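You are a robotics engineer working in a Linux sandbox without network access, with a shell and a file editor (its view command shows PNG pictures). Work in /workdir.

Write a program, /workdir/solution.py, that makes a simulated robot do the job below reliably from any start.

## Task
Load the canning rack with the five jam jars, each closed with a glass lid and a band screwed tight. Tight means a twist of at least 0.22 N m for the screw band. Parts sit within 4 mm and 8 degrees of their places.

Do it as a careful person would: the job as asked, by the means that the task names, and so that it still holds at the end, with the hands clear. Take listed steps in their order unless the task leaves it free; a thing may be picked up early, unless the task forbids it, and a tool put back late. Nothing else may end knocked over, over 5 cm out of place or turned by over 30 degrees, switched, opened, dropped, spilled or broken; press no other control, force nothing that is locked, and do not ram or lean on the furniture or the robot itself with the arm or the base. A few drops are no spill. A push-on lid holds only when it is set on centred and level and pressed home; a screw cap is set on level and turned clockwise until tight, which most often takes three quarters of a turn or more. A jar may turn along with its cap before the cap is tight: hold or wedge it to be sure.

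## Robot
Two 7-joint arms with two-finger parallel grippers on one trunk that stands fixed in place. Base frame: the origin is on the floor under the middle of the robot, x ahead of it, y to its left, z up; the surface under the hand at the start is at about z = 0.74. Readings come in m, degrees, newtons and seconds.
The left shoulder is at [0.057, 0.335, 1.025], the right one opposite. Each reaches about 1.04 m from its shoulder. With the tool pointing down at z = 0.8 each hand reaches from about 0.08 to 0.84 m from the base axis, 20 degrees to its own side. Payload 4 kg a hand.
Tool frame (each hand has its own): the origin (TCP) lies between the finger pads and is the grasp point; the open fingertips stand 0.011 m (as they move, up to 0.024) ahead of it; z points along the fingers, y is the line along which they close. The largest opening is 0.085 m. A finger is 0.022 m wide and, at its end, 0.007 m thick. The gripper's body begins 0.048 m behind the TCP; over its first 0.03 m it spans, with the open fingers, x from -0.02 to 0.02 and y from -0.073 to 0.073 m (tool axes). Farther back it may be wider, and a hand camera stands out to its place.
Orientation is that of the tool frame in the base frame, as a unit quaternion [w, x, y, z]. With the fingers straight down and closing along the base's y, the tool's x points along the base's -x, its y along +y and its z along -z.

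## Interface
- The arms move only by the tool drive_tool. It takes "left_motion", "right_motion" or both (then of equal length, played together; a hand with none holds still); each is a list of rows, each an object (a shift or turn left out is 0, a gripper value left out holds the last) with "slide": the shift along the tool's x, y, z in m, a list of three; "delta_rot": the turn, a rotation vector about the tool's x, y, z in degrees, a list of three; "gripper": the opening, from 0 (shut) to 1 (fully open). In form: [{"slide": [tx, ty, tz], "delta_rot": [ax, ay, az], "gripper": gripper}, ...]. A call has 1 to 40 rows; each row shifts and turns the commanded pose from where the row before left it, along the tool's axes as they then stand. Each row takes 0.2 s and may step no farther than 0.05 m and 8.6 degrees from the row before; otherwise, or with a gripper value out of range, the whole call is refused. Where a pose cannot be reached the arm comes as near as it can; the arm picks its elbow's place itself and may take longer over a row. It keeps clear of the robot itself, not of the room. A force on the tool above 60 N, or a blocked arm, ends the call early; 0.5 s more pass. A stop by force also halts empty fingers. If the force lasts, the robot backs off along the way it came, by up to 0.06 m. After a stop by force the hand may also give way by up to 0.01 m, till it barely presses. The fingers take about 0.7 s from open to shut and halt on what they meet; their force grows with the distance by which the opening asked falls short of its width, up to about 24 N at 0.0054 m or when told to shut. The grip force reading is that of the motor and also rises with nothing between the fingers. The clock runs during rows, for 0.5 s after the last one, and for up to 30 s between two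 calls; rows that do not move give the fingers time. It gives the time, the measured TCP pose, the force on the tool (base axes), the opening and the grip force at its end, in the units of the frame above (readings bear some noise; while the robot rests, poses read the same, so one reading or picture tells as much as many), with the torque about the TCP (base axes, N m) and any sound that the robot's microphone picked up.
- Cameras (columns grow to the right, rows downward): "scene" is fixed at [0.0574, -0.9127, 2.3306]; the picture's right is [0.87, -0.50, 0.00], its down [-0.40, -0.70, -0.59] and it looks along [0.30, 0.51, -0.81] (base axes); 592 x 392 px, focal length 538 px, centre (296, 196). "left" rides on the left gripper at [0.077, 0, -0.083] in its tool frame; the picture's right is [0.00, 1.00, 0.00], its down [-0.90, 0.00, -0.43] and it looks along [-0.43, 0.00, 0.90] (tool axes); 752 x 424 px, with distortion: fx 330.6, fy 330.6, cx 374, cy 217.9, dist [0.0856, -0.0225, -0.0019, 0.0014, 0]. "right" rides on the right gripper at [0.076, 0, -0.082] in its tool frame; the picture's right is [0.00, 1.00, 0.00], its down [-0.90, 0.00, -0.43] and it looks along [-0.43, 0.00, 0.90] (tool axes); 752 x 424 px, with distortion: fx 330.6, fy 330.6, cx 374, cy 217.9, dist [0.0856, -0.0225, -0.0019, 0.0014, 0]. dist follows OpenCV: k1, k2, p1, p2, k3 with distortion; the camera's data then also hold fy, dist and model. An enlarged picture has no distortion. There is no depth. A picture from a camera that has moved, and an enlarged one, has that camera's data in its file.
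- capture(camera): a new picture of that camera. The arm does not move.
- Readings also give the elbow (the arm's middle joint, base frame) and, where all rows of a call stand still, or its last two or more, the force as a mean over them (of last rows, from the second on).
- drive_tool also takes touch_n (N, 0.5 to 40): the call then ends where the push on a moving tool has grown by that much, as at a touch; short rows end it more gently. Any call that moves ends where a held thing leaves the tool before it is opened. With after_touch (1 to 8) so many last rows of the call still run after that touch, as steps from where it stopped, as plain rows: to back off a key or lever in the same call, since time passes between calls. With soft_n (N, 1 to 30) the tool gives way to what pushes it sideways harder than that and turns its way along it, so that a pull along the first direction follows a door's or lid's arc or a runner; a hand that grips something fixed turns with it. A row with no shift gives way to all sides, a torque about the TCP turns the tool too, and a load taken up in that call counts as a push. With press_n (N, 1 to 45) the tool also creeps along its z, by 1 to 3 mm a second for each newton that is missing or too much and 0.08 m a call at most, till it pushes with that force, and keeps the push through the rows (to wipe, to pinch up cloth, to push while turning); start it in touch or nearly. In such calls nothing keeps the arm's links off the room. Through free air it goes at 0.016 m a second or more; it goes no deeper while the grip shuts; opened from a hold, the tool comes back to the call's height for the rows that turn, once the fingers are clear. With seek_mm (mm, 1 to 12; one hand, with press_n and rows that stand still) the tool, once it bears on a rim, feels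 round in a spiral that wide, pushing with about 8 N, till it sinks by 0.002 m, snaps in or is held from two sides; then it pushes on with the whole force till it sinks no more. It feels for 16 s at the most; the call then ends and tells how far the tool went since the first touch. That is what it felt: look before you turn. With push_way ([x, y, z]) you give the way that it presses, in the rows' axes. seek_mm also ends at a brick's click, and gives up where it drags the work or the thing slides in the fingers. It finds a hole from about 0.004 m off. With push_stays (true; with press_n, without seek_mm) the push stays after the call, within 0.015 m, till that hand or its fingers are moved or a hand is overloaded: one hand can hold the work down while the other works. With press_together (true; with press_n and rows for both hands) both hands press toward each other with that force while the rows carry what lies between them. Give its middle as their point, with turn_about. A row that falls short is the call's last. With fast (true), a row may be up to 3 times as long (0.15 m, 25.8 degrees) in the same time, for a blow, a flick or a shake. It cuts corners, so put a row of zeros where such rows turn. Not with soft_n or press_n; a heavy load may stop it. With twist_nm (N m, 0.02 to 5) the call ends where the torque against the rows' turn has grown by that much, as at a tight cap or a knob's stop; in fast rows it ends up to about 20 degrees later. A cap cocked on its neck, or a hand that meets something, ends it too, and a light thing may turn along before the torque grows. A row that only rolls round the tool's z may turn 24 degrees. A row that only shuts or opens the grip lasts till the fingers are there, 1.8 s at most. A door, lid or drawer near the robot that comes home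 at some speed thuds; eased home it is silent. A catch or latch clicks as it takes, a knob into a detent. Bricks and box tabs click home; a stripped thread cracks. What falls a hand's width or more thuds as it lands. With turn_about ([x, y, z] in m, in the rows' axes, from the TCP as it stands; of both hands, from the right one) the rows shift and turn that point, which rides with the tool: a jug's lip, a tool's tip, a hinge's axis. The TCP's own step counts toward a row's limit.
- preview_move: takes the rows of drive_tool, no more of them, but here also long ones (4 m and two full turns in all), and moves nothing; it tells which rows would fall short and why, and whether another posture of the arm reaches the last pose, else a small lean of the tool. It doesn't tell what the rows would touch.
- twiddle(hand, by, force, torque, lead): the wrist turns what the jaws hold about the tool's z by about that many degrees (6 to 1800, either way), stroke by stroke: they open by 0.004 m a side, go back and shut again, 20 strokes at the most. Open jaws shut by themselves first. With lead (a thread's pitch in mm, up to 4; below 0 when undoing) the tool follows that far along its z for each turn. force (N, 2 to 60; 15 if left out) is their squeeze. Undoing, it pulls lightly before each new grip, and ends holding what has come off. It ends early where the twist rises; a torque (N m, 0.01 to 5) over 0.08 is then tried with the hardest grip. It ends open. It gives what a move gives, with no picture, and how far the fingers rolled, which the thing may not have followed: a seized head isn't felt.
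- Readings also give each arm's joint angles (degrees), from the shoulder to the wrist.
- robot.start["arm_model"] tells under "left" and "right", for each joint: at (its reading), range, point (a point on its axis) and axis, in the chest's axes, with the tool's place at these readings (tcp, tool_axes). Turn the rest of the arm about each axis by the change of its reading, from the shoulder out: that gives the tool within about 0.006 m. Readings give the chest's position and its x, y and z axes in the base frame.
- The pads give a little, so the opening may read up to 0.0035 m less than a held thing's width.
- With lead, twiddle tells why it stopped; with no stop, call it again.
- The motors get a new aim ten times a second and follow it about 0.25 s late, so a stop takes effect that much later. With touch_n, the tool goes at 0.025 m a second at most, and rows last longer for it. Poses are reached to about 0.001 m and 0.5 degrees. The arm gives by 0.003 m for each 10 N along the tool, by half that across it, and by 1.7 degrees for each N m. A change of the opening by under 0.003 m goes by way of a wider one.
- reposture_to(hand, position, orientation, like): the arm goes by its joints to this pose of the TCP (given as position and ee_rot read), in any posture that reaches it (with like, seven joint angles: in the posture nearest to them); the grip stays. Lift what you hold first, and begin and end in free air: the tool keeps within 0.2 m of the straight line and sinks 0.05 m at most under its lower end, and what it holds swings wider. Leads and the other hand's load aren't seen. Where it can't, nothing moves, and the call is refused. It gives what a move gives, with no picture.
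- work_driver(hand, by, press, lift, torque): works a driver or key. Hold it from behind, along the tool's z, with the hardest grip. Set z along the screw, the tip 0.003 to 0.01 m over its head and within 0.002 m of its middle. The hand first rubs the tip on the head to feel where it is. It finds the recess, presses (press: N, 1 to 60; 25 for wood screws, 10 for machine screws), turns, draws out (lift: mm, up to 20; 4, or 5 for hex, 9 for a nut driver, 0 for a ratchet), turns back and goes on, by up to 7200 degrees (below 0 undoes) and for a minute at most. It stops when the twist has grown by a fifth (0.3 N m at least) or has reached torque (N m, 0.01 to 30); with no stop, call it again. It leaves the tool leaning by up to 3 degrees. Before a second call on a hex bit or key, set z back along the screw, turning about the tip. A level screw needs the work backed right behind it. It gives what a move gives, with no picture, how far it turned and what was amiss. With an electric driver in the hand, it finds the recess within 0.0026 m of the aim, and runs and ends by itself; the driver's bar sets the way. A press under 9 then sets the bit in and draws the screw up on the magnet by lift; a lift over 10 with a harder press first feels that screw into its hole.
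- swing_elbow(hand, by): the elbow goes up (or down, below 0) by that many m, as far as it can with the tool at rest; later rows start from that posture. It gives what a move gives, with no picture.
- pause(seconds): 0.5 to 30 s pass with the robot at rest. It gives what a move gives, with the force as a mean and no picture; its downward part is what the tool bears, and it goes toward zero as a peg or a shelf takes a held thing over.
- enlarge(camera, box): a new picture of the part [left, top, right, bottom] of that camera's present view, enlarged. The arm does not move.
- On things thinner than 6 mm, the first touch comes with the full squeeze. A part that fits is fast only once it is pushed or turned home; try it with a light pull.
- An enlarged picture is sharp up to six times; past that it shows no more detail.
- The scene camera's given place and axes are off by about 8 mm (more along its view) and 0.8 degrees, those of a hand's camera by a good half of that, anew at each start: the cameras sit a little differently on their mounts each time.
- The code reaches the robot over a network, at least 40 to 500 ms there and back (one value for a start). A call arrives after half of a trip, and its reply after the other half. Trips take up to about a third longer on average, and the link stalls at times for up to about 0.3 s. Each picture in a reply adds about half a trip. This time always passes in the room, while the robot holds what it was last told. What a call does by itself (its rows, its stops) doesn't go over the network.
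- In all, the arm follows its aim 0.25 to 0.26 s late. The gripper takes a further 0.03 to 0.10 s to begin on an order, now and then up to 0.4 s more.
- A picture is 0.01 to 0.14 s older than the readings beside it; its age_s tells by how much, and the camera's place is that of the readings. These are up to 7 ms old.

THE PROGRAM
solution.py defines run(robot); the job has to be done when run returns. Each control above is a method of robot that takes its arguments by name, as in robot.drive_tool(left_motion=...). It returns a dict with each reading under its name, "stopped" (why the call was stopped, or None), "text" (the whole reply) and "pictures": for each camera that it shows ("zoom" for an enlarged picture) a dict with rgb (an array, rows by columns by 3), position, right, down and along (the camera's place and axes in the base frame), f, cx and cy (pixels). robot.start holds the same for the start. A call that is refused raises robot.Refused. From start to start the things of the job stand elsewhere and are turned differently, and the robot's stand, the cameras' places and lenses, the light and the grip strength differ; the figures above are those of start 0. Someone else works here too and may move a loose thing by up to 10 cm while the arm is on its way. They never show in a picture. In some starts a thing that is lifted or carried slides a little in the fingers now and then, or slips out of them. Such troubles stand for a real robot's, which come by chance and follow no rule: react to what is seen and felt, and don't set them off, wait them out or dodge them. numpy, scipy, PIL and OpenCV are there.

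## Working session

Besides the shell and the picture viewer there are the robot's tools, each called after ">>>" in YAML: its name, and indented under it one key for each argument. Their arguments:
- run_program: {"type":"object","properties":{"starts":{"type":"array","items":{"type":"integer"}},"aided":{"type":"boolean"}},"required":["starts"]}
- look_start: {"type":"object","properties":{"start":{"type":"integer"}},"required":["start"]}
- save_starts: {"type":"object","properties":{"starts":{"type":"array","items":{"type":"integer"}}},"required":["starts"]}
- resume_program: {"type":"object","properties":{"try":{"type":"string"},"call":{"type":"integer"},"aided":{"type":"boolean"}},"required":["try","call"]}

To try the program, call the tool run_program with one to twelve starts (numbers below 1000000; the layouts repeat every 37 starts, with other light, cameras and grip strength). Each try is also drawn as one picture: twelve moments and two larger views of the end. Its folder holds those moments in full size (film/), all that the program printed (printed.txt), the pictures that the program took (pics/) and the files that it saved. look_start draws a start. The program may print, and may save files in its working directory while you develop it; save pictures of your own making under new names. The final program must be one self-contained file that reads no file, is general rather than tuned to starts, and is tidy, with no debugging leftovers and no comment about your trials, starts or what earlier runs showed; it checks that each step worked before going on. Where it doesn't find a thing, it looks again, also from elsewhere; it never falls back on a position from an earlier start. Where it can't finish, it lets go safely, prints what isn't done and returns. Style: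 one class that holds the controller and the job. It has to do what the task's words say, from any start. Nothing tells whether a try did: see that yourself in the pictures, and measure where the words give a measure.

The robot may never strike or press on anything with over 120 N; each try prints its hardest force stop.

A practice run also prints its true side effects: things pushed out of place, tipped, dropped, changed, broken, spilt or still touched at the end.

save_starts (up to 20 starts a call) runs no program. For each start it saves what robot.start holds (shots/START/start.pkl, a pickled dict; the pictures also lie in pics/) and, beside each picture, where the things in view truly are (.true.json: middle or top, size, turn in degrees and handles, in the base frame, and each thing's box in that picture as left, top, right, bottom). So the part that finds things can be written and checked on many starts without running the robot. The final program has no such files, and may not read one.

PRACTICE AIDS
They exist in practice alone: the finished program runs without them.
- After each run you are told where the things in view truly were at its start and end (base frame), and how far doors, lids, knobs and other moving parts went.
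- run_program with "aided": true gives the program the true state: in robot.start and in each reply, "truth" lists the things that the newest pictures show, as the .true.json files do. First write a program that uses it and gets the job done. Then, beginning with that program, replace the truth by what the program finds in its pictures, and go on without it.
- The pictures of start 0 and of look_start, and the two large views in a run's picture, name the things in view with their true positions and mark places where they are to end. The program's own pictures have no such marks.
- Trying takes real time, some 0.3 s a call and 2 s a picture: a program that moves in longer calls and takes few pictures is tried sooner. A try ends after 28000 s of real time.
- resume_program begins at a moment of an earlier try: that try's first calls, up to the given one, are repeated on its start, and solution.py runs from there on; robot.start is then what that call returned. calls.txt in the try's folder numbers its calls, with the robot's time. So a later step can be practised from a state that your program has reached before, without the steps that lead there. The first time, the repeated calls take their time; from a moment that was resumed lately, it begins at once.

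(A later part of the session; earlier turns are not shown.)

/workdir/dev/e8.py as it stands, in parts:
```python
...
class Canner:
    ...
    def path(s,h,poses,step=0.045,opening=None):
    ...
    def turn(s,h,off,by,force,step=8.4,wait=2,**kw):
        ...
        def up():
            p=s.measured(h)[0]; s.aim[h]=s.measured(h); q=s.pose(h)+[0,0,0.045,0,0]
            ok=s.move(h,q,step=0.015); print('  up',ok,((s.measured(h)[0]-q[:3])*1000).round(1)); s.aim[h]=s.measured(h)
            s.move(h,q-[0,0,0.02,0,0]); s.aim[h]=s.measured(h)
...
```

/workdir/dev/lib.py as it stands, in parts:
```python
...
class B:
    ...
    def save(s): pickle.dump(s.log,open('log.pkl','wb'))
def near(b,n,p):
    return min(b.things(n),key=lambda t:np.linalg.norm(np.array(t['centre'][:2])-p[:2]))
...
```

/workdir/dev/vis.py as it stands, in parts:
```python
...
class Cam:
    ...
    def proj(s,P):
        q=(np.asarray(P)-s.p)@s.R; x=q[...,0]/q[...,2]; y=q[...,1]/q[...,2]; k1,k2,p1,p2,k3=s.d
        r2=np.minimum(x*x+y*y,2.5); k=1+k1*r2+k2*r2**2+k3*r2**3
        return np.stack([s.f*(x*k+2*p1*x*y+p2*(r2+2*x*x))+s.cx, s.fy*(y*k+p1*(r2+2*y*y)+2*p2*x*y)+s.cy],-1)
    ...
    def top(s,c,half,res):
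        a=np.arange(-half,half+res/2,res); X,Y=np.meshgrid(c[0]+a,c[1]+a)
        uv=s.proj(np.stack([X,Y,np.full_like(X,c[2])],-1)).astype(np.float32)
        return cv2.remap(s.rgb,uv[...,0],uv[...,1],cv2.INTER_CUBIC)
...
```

View /workdir/tmp/a.png

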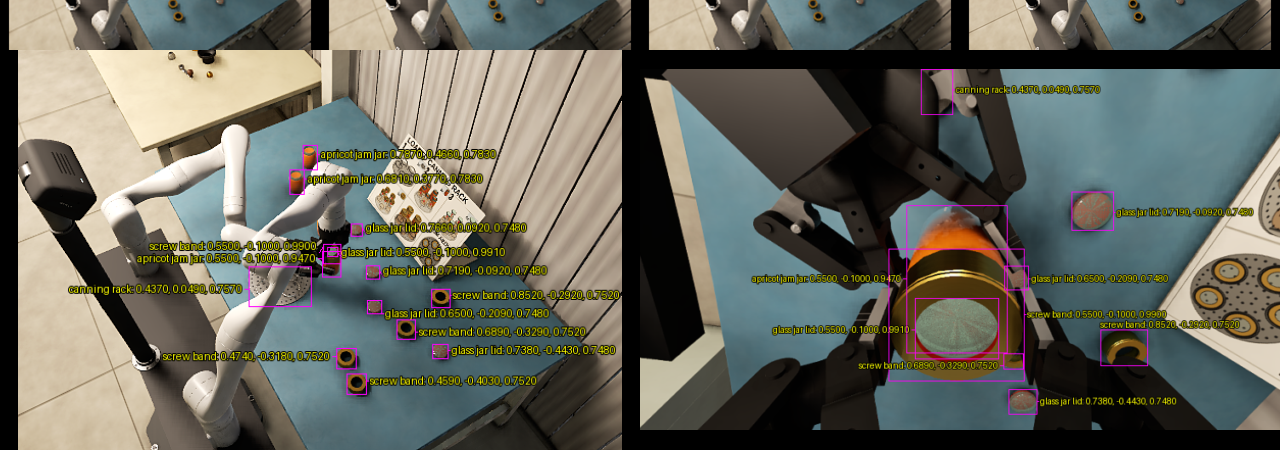

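```bash
cd /workdir && cat > tmp/c1.py <<'E'
import sys; sys.path.insert(0,'dev')
from vis import *
import json
from PIL import Image
rows=[]; tiles=[]
for s in range(40):
    d=pickle.load(open(f'shots/{s}/start.pkl','rb'))
    for h in('left','right'):
        c=Cam(d['pictures'][h]); T=json.load(open(f'shots/{s}/pics/000_{h}.true.json')); T=T if isinstance(T,list) else T['things']
        X,Y=np.meshgrid(np.arange(.3,.85,.01),np.arange(-.6,.6,.01)); uv=c.proj(np.stack([X,Y,X*0+.74],-1)).reshape(-1,2).astype(int)
        uv=uv[(uv[:,0]>=0)&(uv[:,0]<752)&(uv[:,1]>=0)&(uv[:,1]<424)]; px=c.rgb[uv[:,1],uv[:,0]].astype(float)
        tab=np.median(px[px[:,2]>px[:,0]*1.1],0); g=c.rgb.astype(np.float32); nz=np.median(np.abs(g-cv2.GaussianBlur(g,(0,0),1.5)))
        rows.append([*tab,nz])
        t=[]
        for k,z in(('jar',.8),('lid',.754),('band',.764),('rack',.745)):
            o=[(np.linalg.norm(c.proj(np.array(x['centre']))-[376,170]),x['centre']) for x in T if x['name'].endswith(k)]
            t.append(c.top(np.r_[min(o)[1][:2],z],0.045,0.0015) if o else np.zeros((61,61,3),np.uint8))
        tiles.append(np.hstack(t))
rows=np.array(rows); print(np.percentile(np.c_[rows,np.log(rows[:,0]/rows[:,1]),np.log(rows[:,2]/rows[:,1])],[0,10,50,90,100],axis=0))
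Image.fromarray(np.vstack([np.hstack(tiles[i*6:i*6+6]) for i in range(13)])).save('tmp/a.png')
E
python3 tmp/c1.py
```

```text
[[ 68.      96.     108.       0.6148  -0.5648   0.0513]
 [ 79.     110.9    126.7      0.6596  -0.3735   0.0703]
 [ 94.5    131.     149.5      0.7186  -0.3123   0.1112]
 [123.4    162.3    179.1      0.8154  -0.2512   0.1648]
 [131.     183.     210.       0.9089  -0.2088   0.2894]]
```

View /workdir/tmp/a.png

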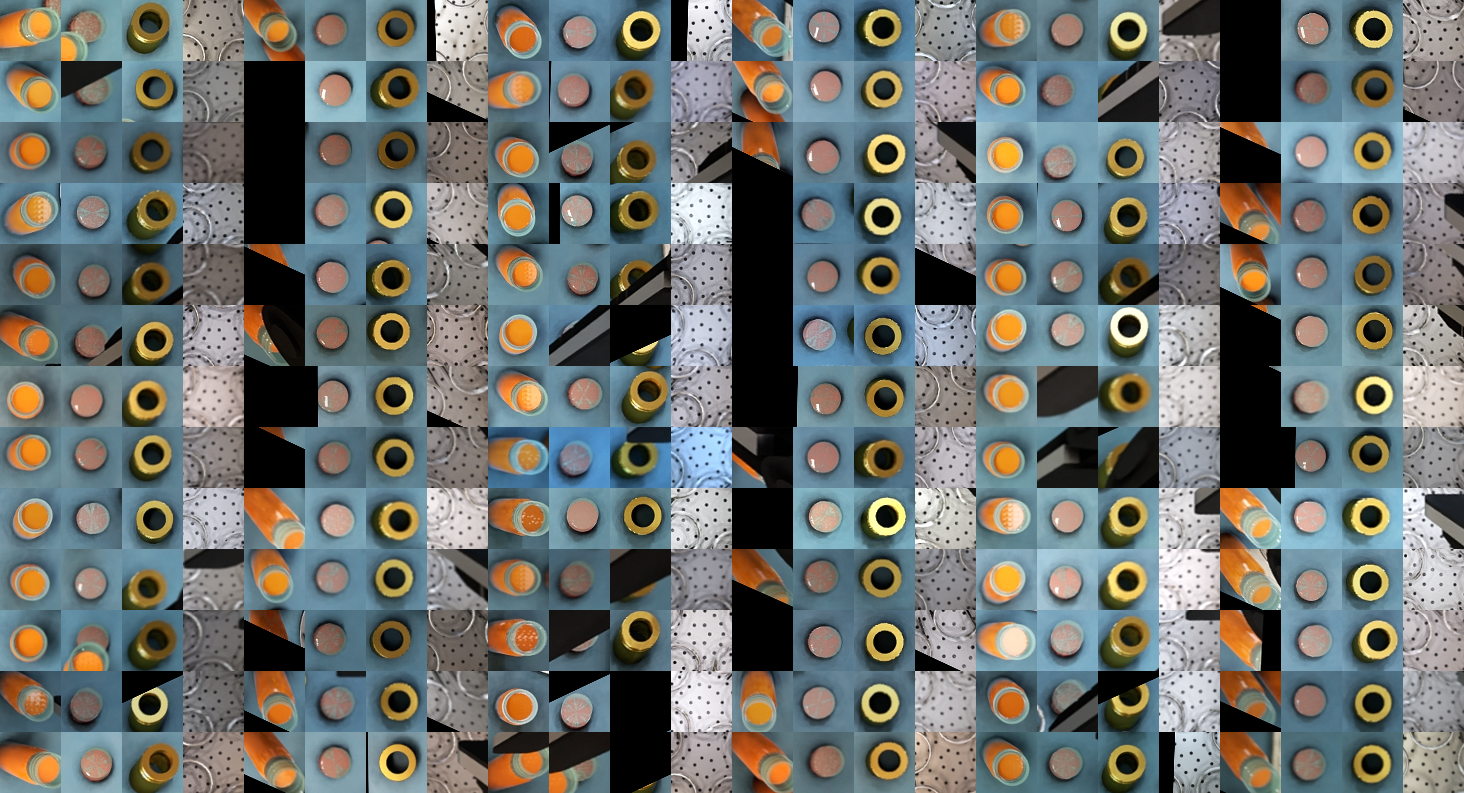

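```bash
cd /workdir && cat > dev/eye.py <<'E'
from types import SimpleNamespace

import cv2
import numpy as np
from scipy.optimize import least_squares, minimize
from scipy.spatial import cKDTree
from scipy.spatial.transform import Rotation

UP = np.array([0.0, 0.0, 1.0])
TABLE = 0.74
PLATE = TABLE + 0.0045
HOLES = np.concatenate([r * np.exp(2j * np.pi * np.arange(n) / n) for r, n in
                        ((0.015, 6), (0.035, 14), (0.055, 22), (0.075, 30), (0.095, 38))])
RINGS = 0.07j * np.exp(2j * np.pi * np.arange(5) / 5)


def mounted(picture, mount):
    """A picture with its camera, corrected by the mount's shift and turn."""
    u, _, vt = np.linalg.svd(np.array([picture[k] for k in ('right', 'down', 'along')]).T)
    return SimpleNamespace(
        rgb=picture['rgb'], origin=picture['position'] + u @ vt @ mount[:3],
        axes=u @ vt @ Rotation.from_rotvec(mount[3:]).as_matrix(),
        focal=np.array([picture['f'], picture.get('fy', picture['f'])]),
        centre=np.array([picture['cx'], picture['cy']]), dist=picture.get('dist', [0] * 5))


def project(view, points):
    """Pixels of base-frame points; those behind or far beside the camera fall off the picture."""
    q = (points - view.origin) @ view.axes
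    x, y = (q[..., k] / np.maximum(q[..., 2], 1e-4) for k in (0, 1))
    k1, k2, p1, p2, k3 = view.dist
    x, y = x.clip(-3, 3), y.clip(-3, 3)
    r2 = np.minimum(x * x + y * y, 2.5)
    k = 1 + r2 * (k1 + r2 * (k2 + r2 * k3))
    return view.centre + view.focal * np.stack([x * k + 2 * p1 * x * y + p2 * (r2 + 2 * x * x),
                                                y * k + 2 * p2 * x * y + p1 * (r2 + 2 * y * y)], -1)


def sample(image, pixels):
    """The image's values at a two-dimensional array of pixels, zero outside."""
    pixels = pixels.astype(np.float32)
    return np.concatenate([cv2.remap(image, pixels[i:i + 30000], None, cv2.INTER_LINEAR)
                           for i in range(0, len(pixels), 30000)])


def grid(centre, half, step):
    """A level square of points about centre."""
    a = step * np.arange(-round(half / step), round(half / step) + 1)
    x, y = np.meshgrid(a, a)
    return centre + np.stack([x, y, 0 * x], -1)


def on_rack(rack, places, z=PLATE):
    """Base-frame points of places (complex numbers) on the rack at (x, y, turn)."""
    w = rack[0] + 1j * rack[1] + places * np.exp(1j * rack[2])
    return np.stack([w.real, w.imag, np.full(w.shape, z)], -1)


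def find_holes(view, centre, half):
    """The small dark round spots that show in the plane of the rack's plate."""
    step = 0.0005
    plane = grid(np.r_[centre[:2], PLATE], half, step)
    grey = sample(cv2.cvtColor(view.rgb, cv2.COLOR_RGB2GRAY), project(view, plane))
    shade = grey / (cv2.medianBlur(grey, 27) + 1.0)
    deepest = cv2.erode(shade, np.ones((13, 13)))
    dark = (shade < (1 + deepest) / 2) & (deepest < 0.75)
    _, _, stats, middles = cv2.connectedComponentsWithStats(dark.astype(np.uint8))
    w, h, area = stats[:, 2:].T
    good = (np.minimum(w, h) >= 7) & (np.maximum(w, h) <= 13) & (abs(w - h) <= 2) & (area > 0.68 * w * h)
    return plane[0, 0] + np.c_[middles[good] * step, np.zeros(good.sum())]


def match_holes(spots, rack, shift, turn):
    """The rack's pose within shift and turn of a guess, and the spots and holes that pair up."""
    best = (0, rack)
    for angle in rack[2] + np.radians(sorted(np.arange(-turn, turn + 0.1, 1.0), key=abs)):
        votes = (spots[:, None] - on_rack([0, 0, angle], HOLES))[..., :2].reshape(-1, 2)
        votes = votes[np.linalg.norm(votes - rack[:2], axis=1) < shift]
        if len(votes):
            tree = cKDTree(votes)
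            count = sum(tree.query_ball_point(votes, r, return_length=True) for r in (0.001, 0.002, 0.003))
            if count.max() > best[0]:
                best = (count.max(), np.r_[votes[count.argmax()], angle])
    rack = best[1]
    for limit in (0.004, 0.003):
        gap, index = cKDTree(on_rack(rack, HOLES)).query(spots)
        seen, holes = spots[gap < limit], HOLES[index[gap < limit]]
        if len(seen) < max(8, 0.6 * np.sum(np.linalg.norm(spots[:, :2] - rack[:2], axis=1) < 0.1)):
            return None
        rack = least_squares(lambda r: (on_rack(r, holes) - seen).ravel(), rack).x
    return rack, seen, holes
E
cat > tmp/c2.py <<'E'
import sys; sys.path.insert(0,'dev')
from eye import *
import pickle,time
np.set_printoptions(precision=4, suppress=True, linewidth=200)
out={}
for run in('011_start1','011_start6','011_start12','011_start23'):
    L=pickle.load(open(f'runs/{run}/log.pkl','rb'))
    for h in('left','right'):
        V=[l for l in L if l['tag']=='calib' and l['cam']==h]; t=[t for t in V[0]['truth'] if 'rack' in t['name']][0]
        rack=np.r_[t['centre'][:2],0]+[0.005,-0.008,0]; pairs=[]; t0=time.time()
        for l in V:
            pic=dict(l['pic'],rgb=cv2.imdecode(l['pic']['rgb'],1)); v=mounted(pic,np.zeros(6))
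            sp=find_holes(v,rack,0.13); m=match_holes(sp,rack,0.03,4 if pairs else 90); print(len(sp),m and len(m[1]),end='; ')
            if m: rack=m[0]; pairs.append((pic,project(v,m[1]),m[2]))
        def f(x): return np.concatenate([(project(mounted(p,x[:6]),on_rack(x[6:9],hs,x[9]))-px).ravel() for p,px,hs in pairs]+[x[:6]/0.02])
        r=least_squares(f,np.r_[np.zeros(6),rack,PLATE],loss='soft_l1',f_scale=0.5,x_scale=0.001)
        print(run,h,r.x,np.degrees(r.x[8]).round(1),t['centre'],t['yaw'],np.std(r.fun).round(2),round(time.time()-t0,1)); out[run,h]=r.x[:6]
pickle.dump(out,open('tmp/mounts.pkl','wb'))
E
python3 tmp/c2.py
```

```text
98 97; 87 87; 100 98; 91 91; 011_start1 left [-0.001  -0.0031  0.0054 -0.0059 -0.0109  0.0265  0.437  -0.0615 -1.3283  0.7445] -76.1 [0.437, -0.062, 0.757] 105.0 0.47 0.7
93 92; 87 87; 92 91; 86 85; 011_start1 right [ 0.0036 -0.0013 -0.0032 -0.0015 -0.0001  0.0092  0.4355 -0.0624 -1.3073  0.7434] -74.9 [0.437, -0.062, 0.757] 105.0 0.53 0.6
100 100; 77 76; 96 94; 91 90; 011_start6 left [ 0.0011  0.003   0.0014  0.0075  0.0039 -0.002   0.6655  0.0044 -1.5633  0.7459] -89.6 [0.666, 0.004, 0.757] -90.0 0.27 0.6
93 93; 81 80; 96 94; 84 84; 011_start6 right [ 0.0034  0.     -0.0025  0.0005  0.0017 -0.0031  0.6665  0.004  -1.5622  0.7446] -89.5 [0.666, 0.004, 0.757] -90.0 0.15 0.6
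92 91; 81 80; 98 97; 89 89; 011_start12 left [-0.0038 -0.0025 -0.0061  0.0022 -0.0055 -0.0029  0.7311  0.1126  0.0988  0.7457] 5.7 [0.731, 0.113, 0.757] -174.0 0.23 0.6
81 81; 36 35; 84 82; 83 82; 011_start12 right [-0.0035  0.0012 -0.0036 -0.0022 -0.004  -0.      0.7306  0.1129  0.0985  0.7452] 5.6 [0.731, 0.113, 0.757] -174.0 0.2 0.5
100 97; 74 74; 94 94; 90 89; 011_start23 left [-0.0032  0.0038 -0.0019  0.0008 -0.0007 -0.0058  0.5994 -0.0829 -1.4784  0.7458] -84.7 [0.6, -0.083, 0.757] -85.0 0.25 0.6
90 90; 82 80; 93 93; 84 83; 011_start23 right [ 0.0039  0.0026 -0.0031 -0.0027 -0.0023  0.0006  0.6008 -0.0834 -1.4939  0.7455] -85.6 [0.6, -0.083, 0.757] -85.0 0.15 0.6
```

```bash
cd /workdir && cat > tmp/c2.py <<'E'
import sys; sys.path.insert(0,'dev')
from eye import *
import pickle,time
np.set_printoptions(precision=4, suppress=True, linewidth=220)
out={}
def M(p,x):
    v=mounted(p,x[:6]); v.focal=v.focal*(1+x[10]); v.centre=v.centre+x[11:13]*330; v.dist=np.array(v.dist)+[x[13],0,0,0,0]; return v
for run in('011_start1','011_start6','011_start12','011_start23'):
    L=pickle.load(open(f'runs/{run}/log.pkl','rb'))
    for h in('left','right'):
        V=[l for l in L if l['tag']=='calib' and l['cam']==h]; t=[t for t in V[0]['truth'] if 'rack' in t['name']][0]
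        rack=np.r_[t['centre'][:2],0]+[0.005,-0.008,0]; pairs=[]; t0=time.time()
        for l in V:
            pic=dict(l['pic'],rgb=cv2.imdecode(l['pic']['rgb'],1)); v=mounted(pic,np.zeros(6))
            sp=find_holes(v,rack,0.13); m=match_holes(sp,rack,0.03,4 if pairs else 90)
            if m: rack=m[0]; pairs.append((pic,project(v,m[1]),m[2]))
        def f(x): return np.concatenate([(project(M(p,x),on_rack(x[6:9],hs,x[9]))-px).ravel() for p,px,hs in pairs]+[x[:6]/0.02])
        r=least_squares(f,np.r_[np.zeros(6),rack,PLATE,0,0,0,0],loss='soft_l1',f_scale=0.5,x_scale=0.001)
        print(run,h,r.x,np.degrees(r.x[8]).round(1),np.std(r.fun).round(2),pic['f'],pic['cx'],pic['cy'],pic['dist'][0]); out[run,h]=r.x[:6]
E
python3 tmp/c2.py
```

```text
011_start1 left [-0.0009 -0.0033  0.0072 -0.002  -0.0064  0.0234  0.437  -0.0615 -1.3251  0.7446 -0.0076  0.0049 -0.005   0.0093] -75.9 0.46 330.6 374.0 217.9 0.0856
011_start1 right [ 0.0035 -0.0003 -0.0011  0.0016 -0.0009  0.01    0.4355 -0.0624 -1.308   0.744  -0.0107 -0.0012  0.0003  0.0084] -74.9 0.53 330.6 374.0 217.9 0.0856
011_start6 left [ 0.0009  0.0025  0.0009  0.0085  0.0019 -0.0012  0.6655  0.0043 -1.5642  0.7456  0.0034 -0.0028 -0.003   0.0011] -89.6 0.26 330.6 374.0 217.9 0.0856
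011_start6 right [ 0.0034 -0.0001 -0.003   0.0007  0.0014 -0.0029  0.6665  0.004  -1.5623  0.7445  0.0028 -0.0004 -0.0005  0.001 ] -89.5 0.15 330.6 374.0 217.9 0.0856
011_start12 left [-0.004  -0.0029 -0.0052  0.002  -0.0074 -0.0016  0.7311  0.1126  0.0975  0.7456 -0.0021 -0.0028 -0.0013 -0.0052] 5.6 0.23 330.6 374.0 217.9 0.0856
011_start12 right [-0.0038  0.0003 -0.0033 -0.0026 -0.004   0.0008  0.7306  0.1128  0.0976  0.7449  0.001  -0.0012 -0.0024 -0.0022] 5.6 0.19 330.6 374.0 217.9 0.0856
011_start23 left [-0.0031  0.0034 -0.0028  0.0015  0.001  -0.0059  0.5994 -0.0829 -1.4782  0.7455  0.0047  0.0023 -0.0017  0.0005] -84.7 0.25 330.6 374.0 217.9 0.0856
011_start23 right [ 0.0039  0.0026 -0.0025 -0.0023 -0.0019  0.0006  0.6008 -0.0834 -1.4939  0.7456 -0.0025  0.0005 -0.0007  0.0012] -85.6 0.15 330.6 374.0 217.9 0.0856
```

```bash
cd /workdir && sed -i 's/PLATE = TABLE + 0.0045/PLATE = TABLE + 0.005/' dev/eye.py && cat >> dev/eye.py <<'E'


def edge_field(rgb, blur):
    """Per pixel, the strength (0 to 1) of the colour edge as a vector at twice its normal's angle."""
    smooth = cv2.GaussianBlur(rgb.astype(np.float32), (0, 0), blur)
    gx, gy = (cv2.Sobel(smooth, -1, k, 1 - k) / 8 for k in (1, 0))
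    field = np.stack([(gx * gx - gy * gy).sum(2), (2 * gx * gy).sum(2)], -1)
    slope = np.sqrt(np.linalg.norm(field, axis=2, keepdims=True)) + 1e-3
    return field / (slope * (slope + 5))


def circle(radius, height, count=48):
    """Points of a circle about the z axis."""
    a = 2 * np.pi * np.arange(count) / count
    return np.c_[radius * np.cos(a), radius * np.sin(a), np.full(count, height)]


def outline(view, feet, rims, axes=np.eye(3)):
    """For each foot point, how well a round thing's rims (radius, height, side) lie on edges.

    Side is 0 for a rim seen all round, 1 if only its near half shows and -1 for its far half.
    """
    total = count = 0
    for radius, height, side in rims:
        points = feet[:, None] + circle(radius, height) @ axes.T
        pixels = project(view, points)
        along = (np.roll(pixels, 1, 1) - np.roll(pixels, -1, 1)) @ [1, 1j]
        shown = side * np.sum((view.origin - points) * (circle(1, 0) @ axes.T), 2) >= 0
        edge = sample(view.edges, pixels) @ [1, 1j]
        total = total - np.sum(shown * (edge * np.exp(-2j * np.angle(along))).real, 1)
        count = count + shown.sum(1)
    return total / np.maximum(count, 1)
E
cat > dev/logs.py <<'E'
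import pickle,cv2,numpy as np
np.set_printoptions(precision=4, suppress=True, linewidth=220)
MOUNTS=pickle.load(open('/workdir/tmp/mounts.pkl','rb'))
H={'jar':0.086,'lid':0.016,'band':0.024,'rack':0.034}
def entries(tags,runs=('011_start1','011_start6','011_start12','011_start23')):
    for run in runs:
        for n,l in enumerate(pickle.load(open(f'/workdir/runs/{run}/log.pkl','rb'))):
            if l['tag'] in tags:
                l['pic']['rgb']=cv2.imdecode(l['pic']['rgb'],1); l['mount']=MOUNTS[run,l['cam']]; l['name']=f'{run}:{n}'
                l['feet']=[(t['name'].split()[-1],np.array(t['centre'])-[0,0,H[t['name'].split()[-1]]/2],t['tilt']) for t in l['truth'] if t['name']!='leaflet']
                yield l
E
cat > tmp/c3.py <<'E'
import sys; sys.path.insert(0,'dev')
from eye import *
from logs import *
from PIL import Image,ImageDraw
REF={'jar':[(0.0235,0.086,0),(0.0185,0.086,0)],'lid':[(0.023,0.016,0)],'band':[(0.028,0.024,0),(0.017,0.024,0)]}
ims=[]
for kind,hs in(('jar',np.arange(0.05,0.095,0.0005)),('lid',np.arange(-.01,0.035,0.0005)),('band',np.arange(-.01,0.035,0.0005))):
    rs=np.arange(0.012,0.031,0.00025); acc=np.zeros((2,90,len(rs))); n=np.zeros(2); E=[]
    for l in entries(('pick jar','pick lid','pick band','calib','grasp '+kind),('011_start6','011_start23')):
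        v=mounted(l['pic'],l['mount']); v.edges=None
        for k,f,t in l['feet']:
            uv=project(v,f+[0,0,H[kind]])
            if k==kind and abs(f[2]-0.74)<0.002 and np.linalg.norm(f-v.origin)<0.27 and 90<uv[0]<660 and 60<uv[1]<(250 if l['tag']!='grasp '+kind else 350):
                if v.edges is None: v.edges=edge_field(v.rgb,0.8)
                g=grid(f,0.002,0.00025).reshape(-1,3); f2=g[outline(v,g,REF[kind]).argmax()]; E.append(f2-f)
                if np.hypot(*(f-v.origin)[:2])<0.04: continue
                for j,side in enumerate((1,-1)):
                    acc[j]+=np.array([outline(v,f2+hs[:90,None]*UP,[(r,0,side)]) for r in rs]).T; n[j]+=1
    print(kind,n,np.mean(E,0),np.std(E,0))
    for j in(0,1):
        a=acc[j]/n[j]; im=Image.fromarray(cv2.applyColorMap(cv2.resize((a[::-1].clip(0,0.85)*300).astype(np.uint8),None,fx=4,fy=8,interpolation=cv2.INTER_CUBIC),cv2.COLORMAP_TURBO)[...,::-1]); d=ImageDraw.Draw(im)
        for i in range(0,90,10): d.text((0,(89-i)*8-2),'%.0f'%(hs[i]*1000),fill='white')
        for i in range(0,len(rs),12): d.text((i*4,0),'|%.0f'%(rs[i]*1000),fill='white')
        ims.append(np.array(im))
Image.fromarray(np.hstack(ims)).save('tmp/a.png')
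E
time python3 tmp/c3.py
```

```text
jar [7. 7.] [ 0.001  -0.0007  0.    ] [0.0011 0.0009 0.    ]
lid [18. 18.] [ 0.001  -0.0003  0.    ] [0.0009 0.0008 0.    ]
band [17. 17.] [ 0.0008 -0.0007  0.    ] [0.0003 0.0005 0.    ]
real	0m6.371s
user	0m6.172s
sys	0m0.288s
```

View /workdir/tmp/a.png

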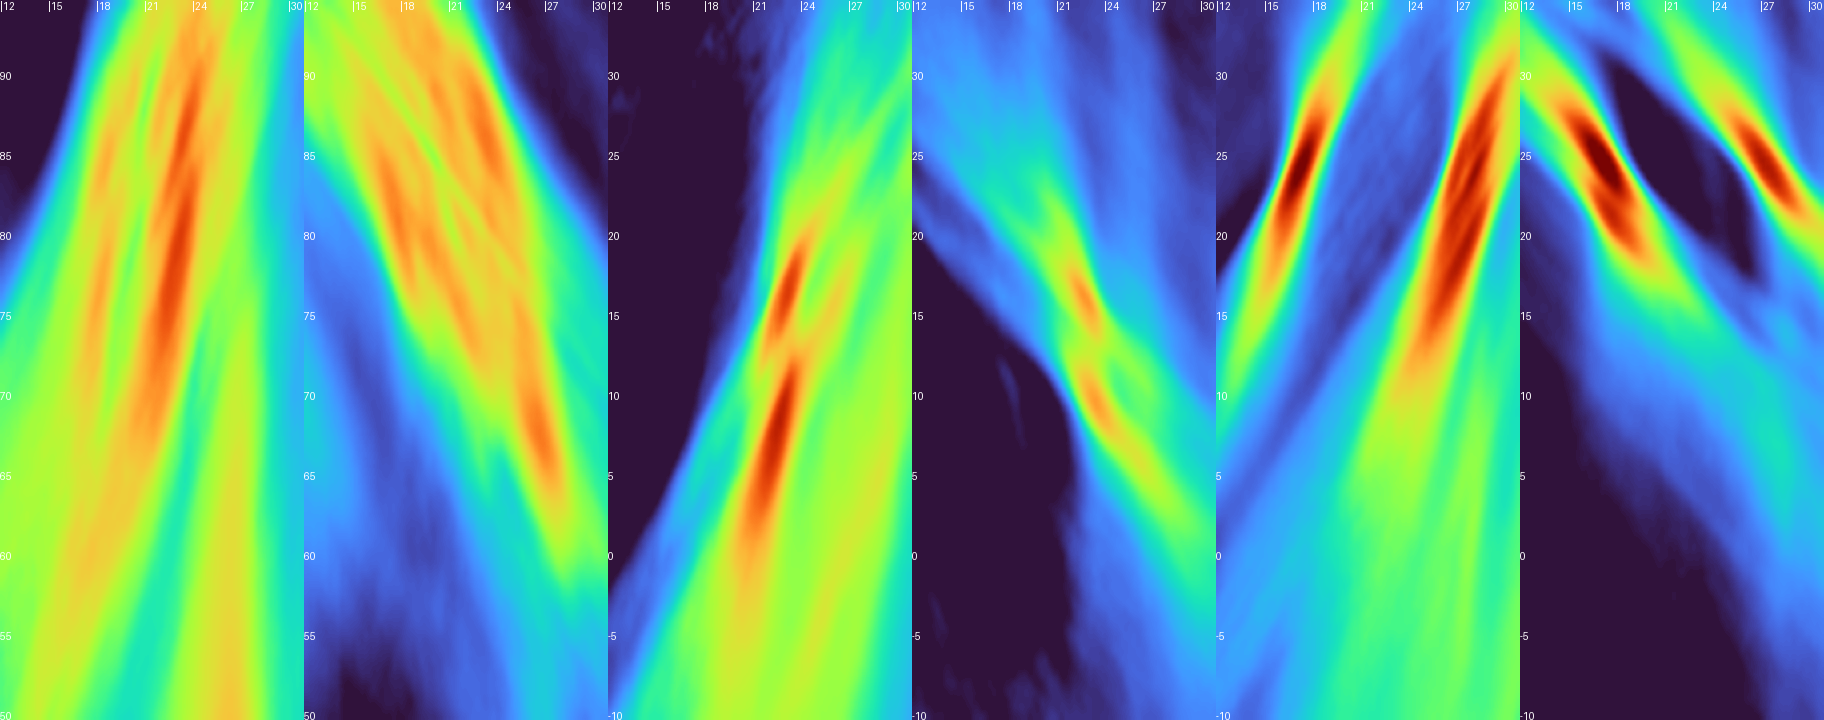

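```bash
cd /workdir && cat > tmp/c4.py <<'E'
import sys; sys.path.insert(0,'dev')
from eye import *
from logs import *
from PIL import Image,ImageDraw
ims=[]
for l in entries(('pick jar','grasp jar')):
    if l['name'] not in('011_start6:12','011_start6:24','011_start6:25','011_start23:12','011_start23:24','011_start23:25','011_start12:12','011_start1:18','011_start1:17'): continue
    v=mounted(l['pic'],l['mount']); p=np.array(l['state'][l['cam']+'_position'])
    f=min((f for k,f,t in l['feet'] if k=='jar'),key=lambda f:np.hypot(*(f-p)[:2]))
    uv=project(v,f+[0,0,0.075]); half=int(330*0.042/np.linalg.norm(f+[0,0,0.08]-v.origin)); s=220/half
    im=cv2.warpAffine(v.rgb,np.array([[s,0,220-s*uv[0]],[0,s,220-s*uv[1]]]),(440,440),flags=cv2.INTER_CUBIC)
    for (r,h),c in zip(((0.0235,0.086),(0.019,0.086),(0.027,0.067),(0.027,0.0)),((255,0,0),(0,0,255),(255,0,255),(0,255,0))):
        for q in (project(v,f+circle(r,h,24))-uv)*s+220: cv2.circle(im,tuple(np.round(q).astype(int)),1,c,-1)
    ims.append(im)
Image.fromarray(np.vstack([np.hstack(ims[:4]),np.hstack(ims[4:8])])).save('tmp/a.png')
E
python3 tmp/c4.py
```

```text
(no output)
```

View /workdir/tmp/a.png

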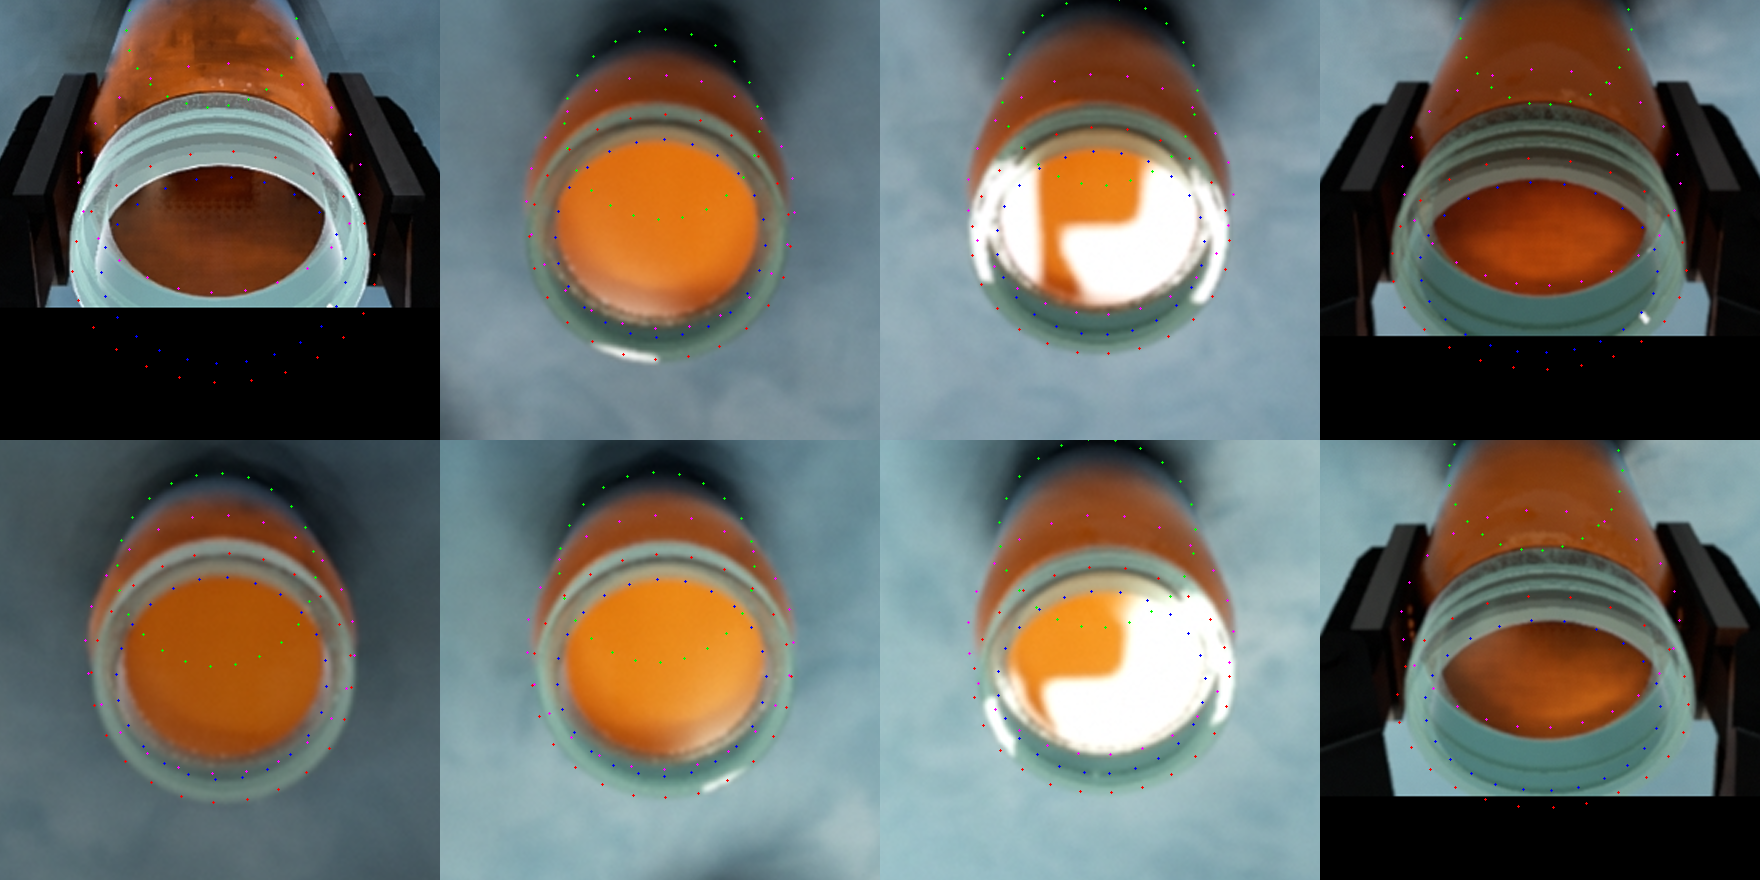

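```bash
cd /workdir && cat > tmp/c5.py <<'E'
import sys; sys.path.insert(0,'dev')
from eye import *
from logs import *
S=[]
for l in entries(('pick jar','calib','grasp jar','place lid','after jar')):
    v=mounted(l['pic'],l['mount']); v.edges=None
    if l['name'].split(':')[0] in('011_start1','011_start12') and l['tag']!='calib' and int(l['name'].split(':')[1])>15: continue
    if l['name']=='011_start1:12': continue
    for k,f,t in l['feet']:
        uv=project(v,f+[0,0,0.086])
        if k=='jar' and t<2 and np.linalg.norm(f-v.origin)<0.3 and 90<uv[0]<660 and 60<uv[1]<(260 if l['tag']!='grasp jar' else 400):
            if v.edges is None: v.edges=edge_field(v.rgb,1.0)
            S.append([v,f,f,l['tag'],l['name']])
rims=[(0.0195,0.086,1),(0.0235,0.086,-1),(0.0235,0.074,1),(0.0195,0.073,-1)]
for it in range(4):
    for s in S: g=grid(s[1],0.003,0.00025).reshape(-1,3); s[2]=g[outline(s[0],g,rims).argmax()]
    new=[]
    for j,(r,h,side) in enumerate(rims):
        rs=r+np.arange(-6,7)*0.00025; hs=h+(np.arange(-8,9)*0.0005 if j>1 else np.zeros(1))
        a=sum(np.array([outline(s[0],s[2]+hs[:,None]*UP,[(q,0,side)]) for q in rs]) for s in S)/len(S); i,k=np.unravel_index(a.argmax(),a.shape); new.append((round(rs[i],5),round(hs[k],5),side)); print(np.array(new[-1]),a.max().round(2),end=' ')
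    rims=new; print()
for tag in set(s[3] for s in S):
    E=np.array([s[2]-s[1] for s in S if s[3]==tag])*1000; print(tag,len(E),E.mean(0),E.std(0),abs(E).max(0))
E
time python3 tmp/c5.py
```

```text
[0.0195 0.086  1.    ] 0.69 [ 0.0232  0.086  -1.    ] 0.56 [0.0238 0.0735 1.    ] 0.76 [ 0.019   0.0755 -1.    ] 0.68 
[0.0195 0.086  1.    ] 0.71 [ 0.0232  0.086  -1.    ] 0.57 [0.0235 0.0725 1.    ] 0.78 [ 0.019  0.076 -1.   ] 0.71 
[0.0195 0.086  1.    ] 0.71 [ 0.0232  0.086  -1.    ] 0.57 [0.0235 0.0725 1.    ] 0.78 [ 0.019  0.076 -1.   ] 0.71 
[0.0195 0.086  1.    ] 0.71 [ 0.0232  0.086  -1.    ] 0.57 [0.0235 0.0725 1.    ] 0.78 [ 0.019  0.076 -1.   ] 0.71 
place lid 19 [ 0.4737 -0.7237  0.    ] [0.8188 0.9559 0.    ] [2.25 3.   0.  ]
after jar 22 [-0.6932 -0.0568  0.    ] [0.7267 0.7344 0.    ] [2.   1.75 0.  ]
pick jar 10 [-0.625 -0.075  0.   ] [0.4366 0.4191 0.    ] [1.25 1.   0.  ]
grasp jar 12 [-0.2917 -0.4167  0.    ] [0.6442 0.6872 0.    ] [1.5 1.5 0. ]
real	0m7.249s
user	0m6.944s
sys	0m0.378s
```

```bash
cd /workdir && cat >> dev/logs.py <<'E'
def shots(rng=range(40)):
    import json
    for s in rng:
        d=pickle.load(open(f'/workdir/shots/{s}/start.pkl','rb'))
        for h in('left','right'):
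            T=[]
            for c in('left','right','scene'):
                t=json.load(open(f'/workdir/shots/{s}/pics/000_{c}.true.json')); t=t if isinstance(t,list) else t['things']
                T+=[x for x in t if x['name']!='leaflet' and not any(x['centre']==y['centre'] for y in T)]
            yield dict(pic=d['pictures'][h],mount=np.zeros(6),name=f'{s}{h}',tag='shot',cam=h,state=d,feet=[(t['name'].split()[-1],np.array(t['centre'])-[0,0,H[t['name'].split()[-1]]/2],0) for t in T])
E
cat > tmp/c6.py <<'E'
import sys; sys.path.insert(0,'dev')
from eye import *
from logs import *
import itertools,collections
RIMS={'jar':[(0.0195,0.086,1),(0.0232,0.086,-1),(0.0235,0.0725,1),(0.019,0.076,-1)],'lid':[(0.023,0.016,0),(0.023,0.009,0)],'band':[(0.0277,0.024,0),(0.017,0.024,0)]}
P={'jar':{'jamtop':(0.007,0.081,0),'jambody':(0.027,0.05,1)},'lid':{'lid':(0.012,0.013,0),'table':(0.04,0,0)},'band':{'brass':(0.0225,0.024,0),'hole':(0.008,0.024,0)}}
D=collections.defaultdict(list)
for l in itertools.chain(shots(),entries(('survey','calib','pick jar','pick lid','pick band'))):
    v=mounted(l['pic'],l['mount']); v.edges=edge_field(v.rgb,1.0); g=cv2.GaussianBlur(v.rgb.astype(np.float32),(0,0),1.5)
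    px=g[::4,::4].reshape(-1,3); tab=np.median(px[(px[:,2]>1.15*px[:,0])&(px[:,1]>40)],0); w=g*np.float32([0.73,1,1.12]/tab)
    for k,f,t in l['feet']:
        if k=='rack' or t>2 or f[2]>0.742: continue
        uv=project(v,f+[0,0,H[k]])
        if 40<uv[0]<710 and 40<uv[1]<240:
            G=grid(f,0.016,0.001).reshape(-1,3); sc=outline(v,G,RIMS[k]); f=G[sc.argmax()]; D['score '+k].append([sc.max()])
            for n,(r,h,side) in P[k].items():
                pts=f+circle(r,h)
                if side:
                    d=(v.origin-f)[:2]
                    if np.linalg.norm(d)<0.07: continue
                    pts=pts[(pts-f)[:,:2]@d>0.8*r*np.linalg.norm(d)]
                c=np.median(sample(w,project(v,pts[None]))[0],0); hsv=cv2.cvtColor(c[None,None],cv2.COLOR_RGB2HSV)[0,0]
                D[n].append([(hsv[0]+60)%360-60,hsv[1],hsv[2],np.log((c[0]+.01)/(c[2]+.01))])
for n in D: print(n,len(D[n])); print(np.percentile(D[n],[0,2,10,50,90,98,100],axis=0).T.round(2))
E
time python3 tmp/c6.py
```

```text
score jar 95
[[0.62 0.66 0.74 0.8  0.85 0.89 0.9 ]]
jamtop 95
[[ 23.24  25.15  27.41  32.02  38.84  44.86 217.09]
 [  0.05   0.09   0.54   0.88   0.91   0.93   0.94]
 [  1.25   1.33   1.44   1.66   1.91   2.01   2.02]
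 [ -0.09   0.09   0.76   2.06   2.4    2.56   2.71]]
jambody 81
[[14.86 17.73 19.21 21.98 25.69 27.38 28.15]
 [ 0.34  0.4   0.45  0.7   0.83  0.88  0.89]
 [ 0.65  0.71  0.82  1.25  1.51  1.65  1.75]
 [ 0.41  0.5   0.59  1.19  1.74  2.07  2.12]]
score band 135
[[0.65 0.73 0.8  0.89 0.93 0.93 0.94]]
brass 135
[[ 35.42  36.65  38.5   44.    58.84  92.08 201.96]
 [  0.01   0.08   0.32   0.63   0.74   0.77   0.79]
 [  0.68   0.82   1.     1.49   1.96   2.12   2.18]
 [ -0.06   0.05   0.39   0.97   1.32   1.45   1.52]]
hole 135
[[ -1.95  14.81  68.88 186.13 198.82 206.2  217.11]
 [  0.03   0.12   0.23   0.37   0.6    0.82   0.95]
 [  0.01   0.02   0.04   0.13   0.31   0.42   0.51]
 [ -0.75  -0.71  -0.56  -0.35   0.53   1.29   2.28]]
score lid 179
[[0.43 0.63 0.67 0.75 0.83 0.87 0.9 ]]
lid 179
[[ 8.69 13.13 14.83 18.02 22.77 28.03 36.34]
 [ 0.06  0.15  0.19  0.28  0.37  0.42  0.47]
 [ 0.87  0.96  1.01  1.21  1.37  1.45  1.54]
 [ 0.07  0.16  0.21  0.33  0.46  0.54  0.63]]
table 179
[[192.06 194.59 196.39 198.4  200.01 200.99 202.12]
 [  0.19   0.26   0.29   0.34   0.37   0.38   0.4 ]
 [  0.84   0.95   1.03   1.12   1.24   1.33   1.42]
 [ -0.5   -0.48  -0.45  -0.41  -0.34  -0.29  -0.21]]
real	0m10.695s
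user	0m10.365s
sys	0m0.436s
```

```bash
cd /workdir && cat >> dev/eye.py <<'E'


# rims: (radius, height, side) as outline takes them.  patches: (radius, height, colour, share):
# at least that share of that circle has that colour.
SHAPES = {
    'jar': SimpleNamespace(
        radius=0.027, height=0.086,
        rims=[(0.0195, 0.086, 1), (0.0232, 0.086, -1), (0.0235, 0.0725, 1), (0.019, 0.076, -1)],
        patches=[(0.008, 0.081, 'glossy', 0.6), (0.02, 0.055, 'jam', 0.25)]),
    'lid': SimpleNamespace(
        radius=0.023, height=0.016, rims=[(0.023, 0.016, 0), (0.023, 0.009, 0)],
        patches=[(0.005, 0.013, 'glass', 0.5), (0.015, 0.013, 'glass', 0.7)]),
    'band': SimpleNamespace(
        radius=0.028, height=0.024, rims=[(0.0277, 0.024, 0), (0.017, 0.024, 0)],
        patches=[(0.0225, 0.024, 'brass', 0.6), (0.008, 0.024, 'dim', 0.6)]),
    'rack': SimpleNamespace(
        radius=0.107, height=0.034, rims=[(0.107, 0.005, 0)],
        patches=[(0.03, 0.005, 'steel', 0.6), (0.101, 0.005, 'steel', 0.6)]),
}


def study(view):
    """Add the edges and a mask for each colour, white-balanced on the blue table."""
    smooth = cv2.GaussianBlur(view.rgb.astype(np.float32), (0, 0), 1.5)
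    some = smooth[::4, ::4].reshape(-1, 3)
    some = some[(some[:, 2] > 1.15 * some[:, 0]) & (some[:, 1] > 30)]
    gain = [0.73, 1, 1.12] / np.median(some, 0) if len(some) else 1 / 128
    hue, saturation, value = cv2.split(cv2.cvtColor(smooth * np.float32(gain), cv2.COLOR_RGB2HSV))
    blue = (abs(hue - 203) < 25) & (saturation > 0.15)
    glare = smooth.min(2) > 200
    masks = dict(table=blue & (value > 0.2), dim=blue | (value < 0.65),
                 jam=(hue < 42) & (saturation > 0.5),
                 glossy=(hue < 55) & (saturation > 0.4) | glare | ~blue & (value > 1.6),
                 brass=(abs(hue - 66) < 34) & (saturation > 0.15) & (value > 0.25) | glare,
                 glass=~blue & (saturation < 0.52) & (value > 0.45),
                 steel=~blue & (saturation < 0.4) & (value > 0.35) | glare)
    view.masks = {name: mask.astype(np.float32) for name, mask in masks.items()}
    view.edges = edge_field(view.rgb, 1.2)
    return view


def find(view, kind, near, reach):
    """(score, foot point) of each such thing standing on the table within reach of near."""
    shape = SHAPES[kind]
    feet = grid(np.r_[near[:2], TABLE], reach, 0.003).reshape(-1, 3)
    for radius, height, colour, share in shape.patches + [(shape.radius + 0.014, 0, 'table', 0.25)]:
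        for count, least in ((3, 0.1), (16, share)):
            if len(feet):
                pixels = project(view, feet[:, None] + circle(radius, height, count))
                feet = feet[sample(view.masks[colour], pixels).mean(1) >= least]
    found = []
    if len(feet):
        feet = (feet[:, None] + grid(0 * UP, 0.001, 0.001).reshape(-1, 3)).reshape(-1, 3)
        scores = outline(view, feet, shape.rims)
        while scores.max() > 0.3:
            best = feet[scores.argmax()]
            scores[np.linalg.norm(feet - best, axis=1) < 1.7 * shape.radius] = 0
            close = grid(best, 0.002, 0.00025).reshape(-1, 3)
            fit = outline(view, close, shape.rims)
            found.append((fit.max(), close[fit.argmax()]))
    return found
E
cat > tmp/c7.py <<'E'
import sys; sys.path.insert(0,'dev')
from eye import *
from logs import *
import itertools,collections,time
TP=collections.defaultdict(list); FP=collections.defaultdict(list); MISS=[]; T=collections.defaultdict(list)
for l in itertools.chain(shots(),entries(('survey','calib')),entries(('pick jar','pick lid','pick band'),('011_start6','011_start23'))):
    v=study(mounted(l['pic'],l['mount']))
    for kind in SHAPES:
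        if kind=='rack' and l['tag'][:4]=='pick': continue
        t=time.time(); F=find(v,kind,v.origin,0.48); T[kind].append(time.time()-t)
        tr=[f for k,f,t in l['feet'] if k==kind]
        for sc,f in F:
            d=min([np.linalg.norm(f-g) for g in tr]+[1])
            if d<(0.022 if l['tag']=='shot' else 0.005): TP[kind,l['tag'][:4]].append((sc,d*1000))
            else: k,g,_=min(l['feet'],key=lambda t:np.hypot(*(t[1]-f)[:2])); FP[kind].append((round(sc,2),l['name'],f[:2].round(2).tolist(),k,round(np.hypot(*(g-f)[:2]),3)))
        for g in tr:
            uv=project(v,g+[0,0,H[kind]])
            if g[2]<0.742 and 50<uv[0]<700 and 40<uv[1]<240 and min([np.linalg.norm(f-g) for s,f in F]+[1])>0.022: MISS.append((kind,l['name'],uv.round().tolist()))
for k in TP: print(k,len(TP[k]),np.percentile(TP[k],[0,5,20,50,95,100],axis=0).T.round(2).tolist())
for k in FP: print(k,len(FP[k]),*[tuple(map(lambda x: float(x) if isinstance(x,np.floating) else x,r)) for r in sorted(FP[k])[::-1][:7]],sep='\n   ')
print(MISS); print({k:(np.mean(t).round(2),np.max(t).round(2)) for k,t in T.items()})
E
time python3 tmp/c7.py
```

```text
('jar', 'shot') 187 [[0.4, 0.52, 0.65, 0.74, 0.83, 0.87], [0.62, 1.76, 3.77, 5.48, 11.47, 20.26]]
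('lid', 'shot') 258 [[0.33, 0.48, 0.66, 0.73, 0.84, 0.9], [0.16, 1.54, 2.88, 5.14, 13.07, 17.56]]
('band', 'shot') 248 [[0.35, 0.51, 0.76, 0.84, 0.92, 0.93], [0.29, 1.73, 3.07, 5.74, 14.59, 18.63]]
('rack', 'shot') 73 [[0.37, 0.48, 0.54, 0.6, 0.78, 0.81], [0.85, 1.76, 3.52, 6.29, 12.29, 17.0]]
('lid', 'surv') 34 [[0.49, 0.64, 0.68, 0.75, 0.86, 0.88], [0.29, 0.64, 0.79, 1.35, 3.02, 4.15]]
('band', 'surv') 32 [[0.62, 0.74, 0.85, 0.89, 0.93, 0.93], [0.02, 0.23, 0.84, 1.32, 2.3, 2.82]]
('rack', 'surv') 8 [[0.42, 0.43, 0.51, 0.67, 0.74, 0.74], [0.42, 0.59, 0.94, 1.52, 2.1, 2.16]]
('jar', 'surv') 24 [[0.38, 0.45, 0.64, 0.77, 0.89, 0.89], [0.27, 0.47, 0.9, 1.58, 3.53, 4.39]]
('lid', 'cali') 39 [[0.44, 0.51, 0.61, 0.68, 0.75, 0.76], [0.15, 0.36, 0.97, 1.61, 4.53, 4.86]]
('rack', 'cali') 31 [[0.55, 0.64, 0.67, 0.71, 0.77, 0.79], [0.12, 0.21, 0.6, 0.79, 1.96, 2.56]]
('band', 'cali') 26 [[0.48, 0.49, 0.63, 0.78, 0.93, 0.93], [0.68, 0.72, 1.09, 1.39, 2.9, 4.38]]
('jar', 'cali') 8 [[0.46, 0.47, 0.52, 0.67, 0.75, 0.75], [0.47, 0.51, 0.59, 0.79, 3.6, 4.62]]
('jar', 'pick') 11 [[0.56, 0.59, 0.63, 0.67, 0.7, 0.7], [0.12, 0.21, 0.42, 1.07, 2.35, 3.33]]
('band', 'pick') 21 [[0.48, 0.57, 0.67, 0.84, 0.92, 0.92], [0.21, 0.4, 0.74, 1.09, 1.68, 1.78]]
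('lid', 'pick') 13 [[0.48, 0.57, 0.64, 0.68, 0.7, 0.7], [0.24, 0.28, 0.45, 0.97, 1.72, 1.91]]
jar
   264
   (0.82, '011_start1:3', [0.73, 0.06], 'jar', 0.009)
   (0.67, '4right', [0.61, 0.21], 'jar', 0.022)
   (0.67, '011_start1:3', [0.53, 0.23], 'jar', 0.007)
   (0.65, '11right', [0.61, -0.25], 'band', 0.048)
   (0.64, '27right', [0.79, -0.15], 'band', 0.081)
   (0.63, '011_start6:1', [0.53, -0.21], 'band', 0.04)
   (0.62, '36right', [0.76, -0.22], 'band', 0.076)
lid
   456
   (0.79, '011_start1:3', [0.63, 0.04], 'lid', 0.011)
   (0.79, '011_start1:2', [0.62, 0.03], 'lid', 0.01)
   (0.76, '011_start1:11', [0.63, 0.02], 'lid', 0.006)
   (0.71, '17left', [0.59, 0.3], 'jar', 0.044)
   (0.71, '011_start1:10', [0.72, -0.14], 'lid', 0.006)
   (0.7, '2left', [0.61, 0.21], 'jar', 0.043)
   (0.68, '8left', [0.75, -0.23], 'lid', 0.022)
band
   5
   (0.86, '011_start1:8', [0.63, -0.16], 'band', 0.005)
   (0.81, '011_start1:11', [0.63, -0.17], 'band', 0.007)
   (0.76, '19left', [0.81, -0.28], 'band', 0.022)
   (0.37, '9left', [0.82, -0.33], 'band', 0.027)
   (0.37, '32left', [0.8, -0.19], 'band', 0.031)
rack
   3
   (0.64, '011_start1:2', [0.43, -0.05], 'rack', 0.013)
   (0.47, '011_start12:1', [0.73, 0.11], 'rack', 0.006)
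   (0.33, '34right', [0.84, -0.15], 'lid', 0.198)
[('rack', '0right', [612.0, 41.0]), ('rack', '38right', [682.0, 75.0])]
{'jar': (np.float64(0.11), np.float64(0.35)), 'lid': (np.float64(0.21), np.float64(0.57)), 'band': (np.float64(0.04), np.float64(0.1)), 'rack': (np.float64(0.05), np.float64(0.09))}
real	1m9.599s
user	1m4.799s
sys	0m4.001s
```

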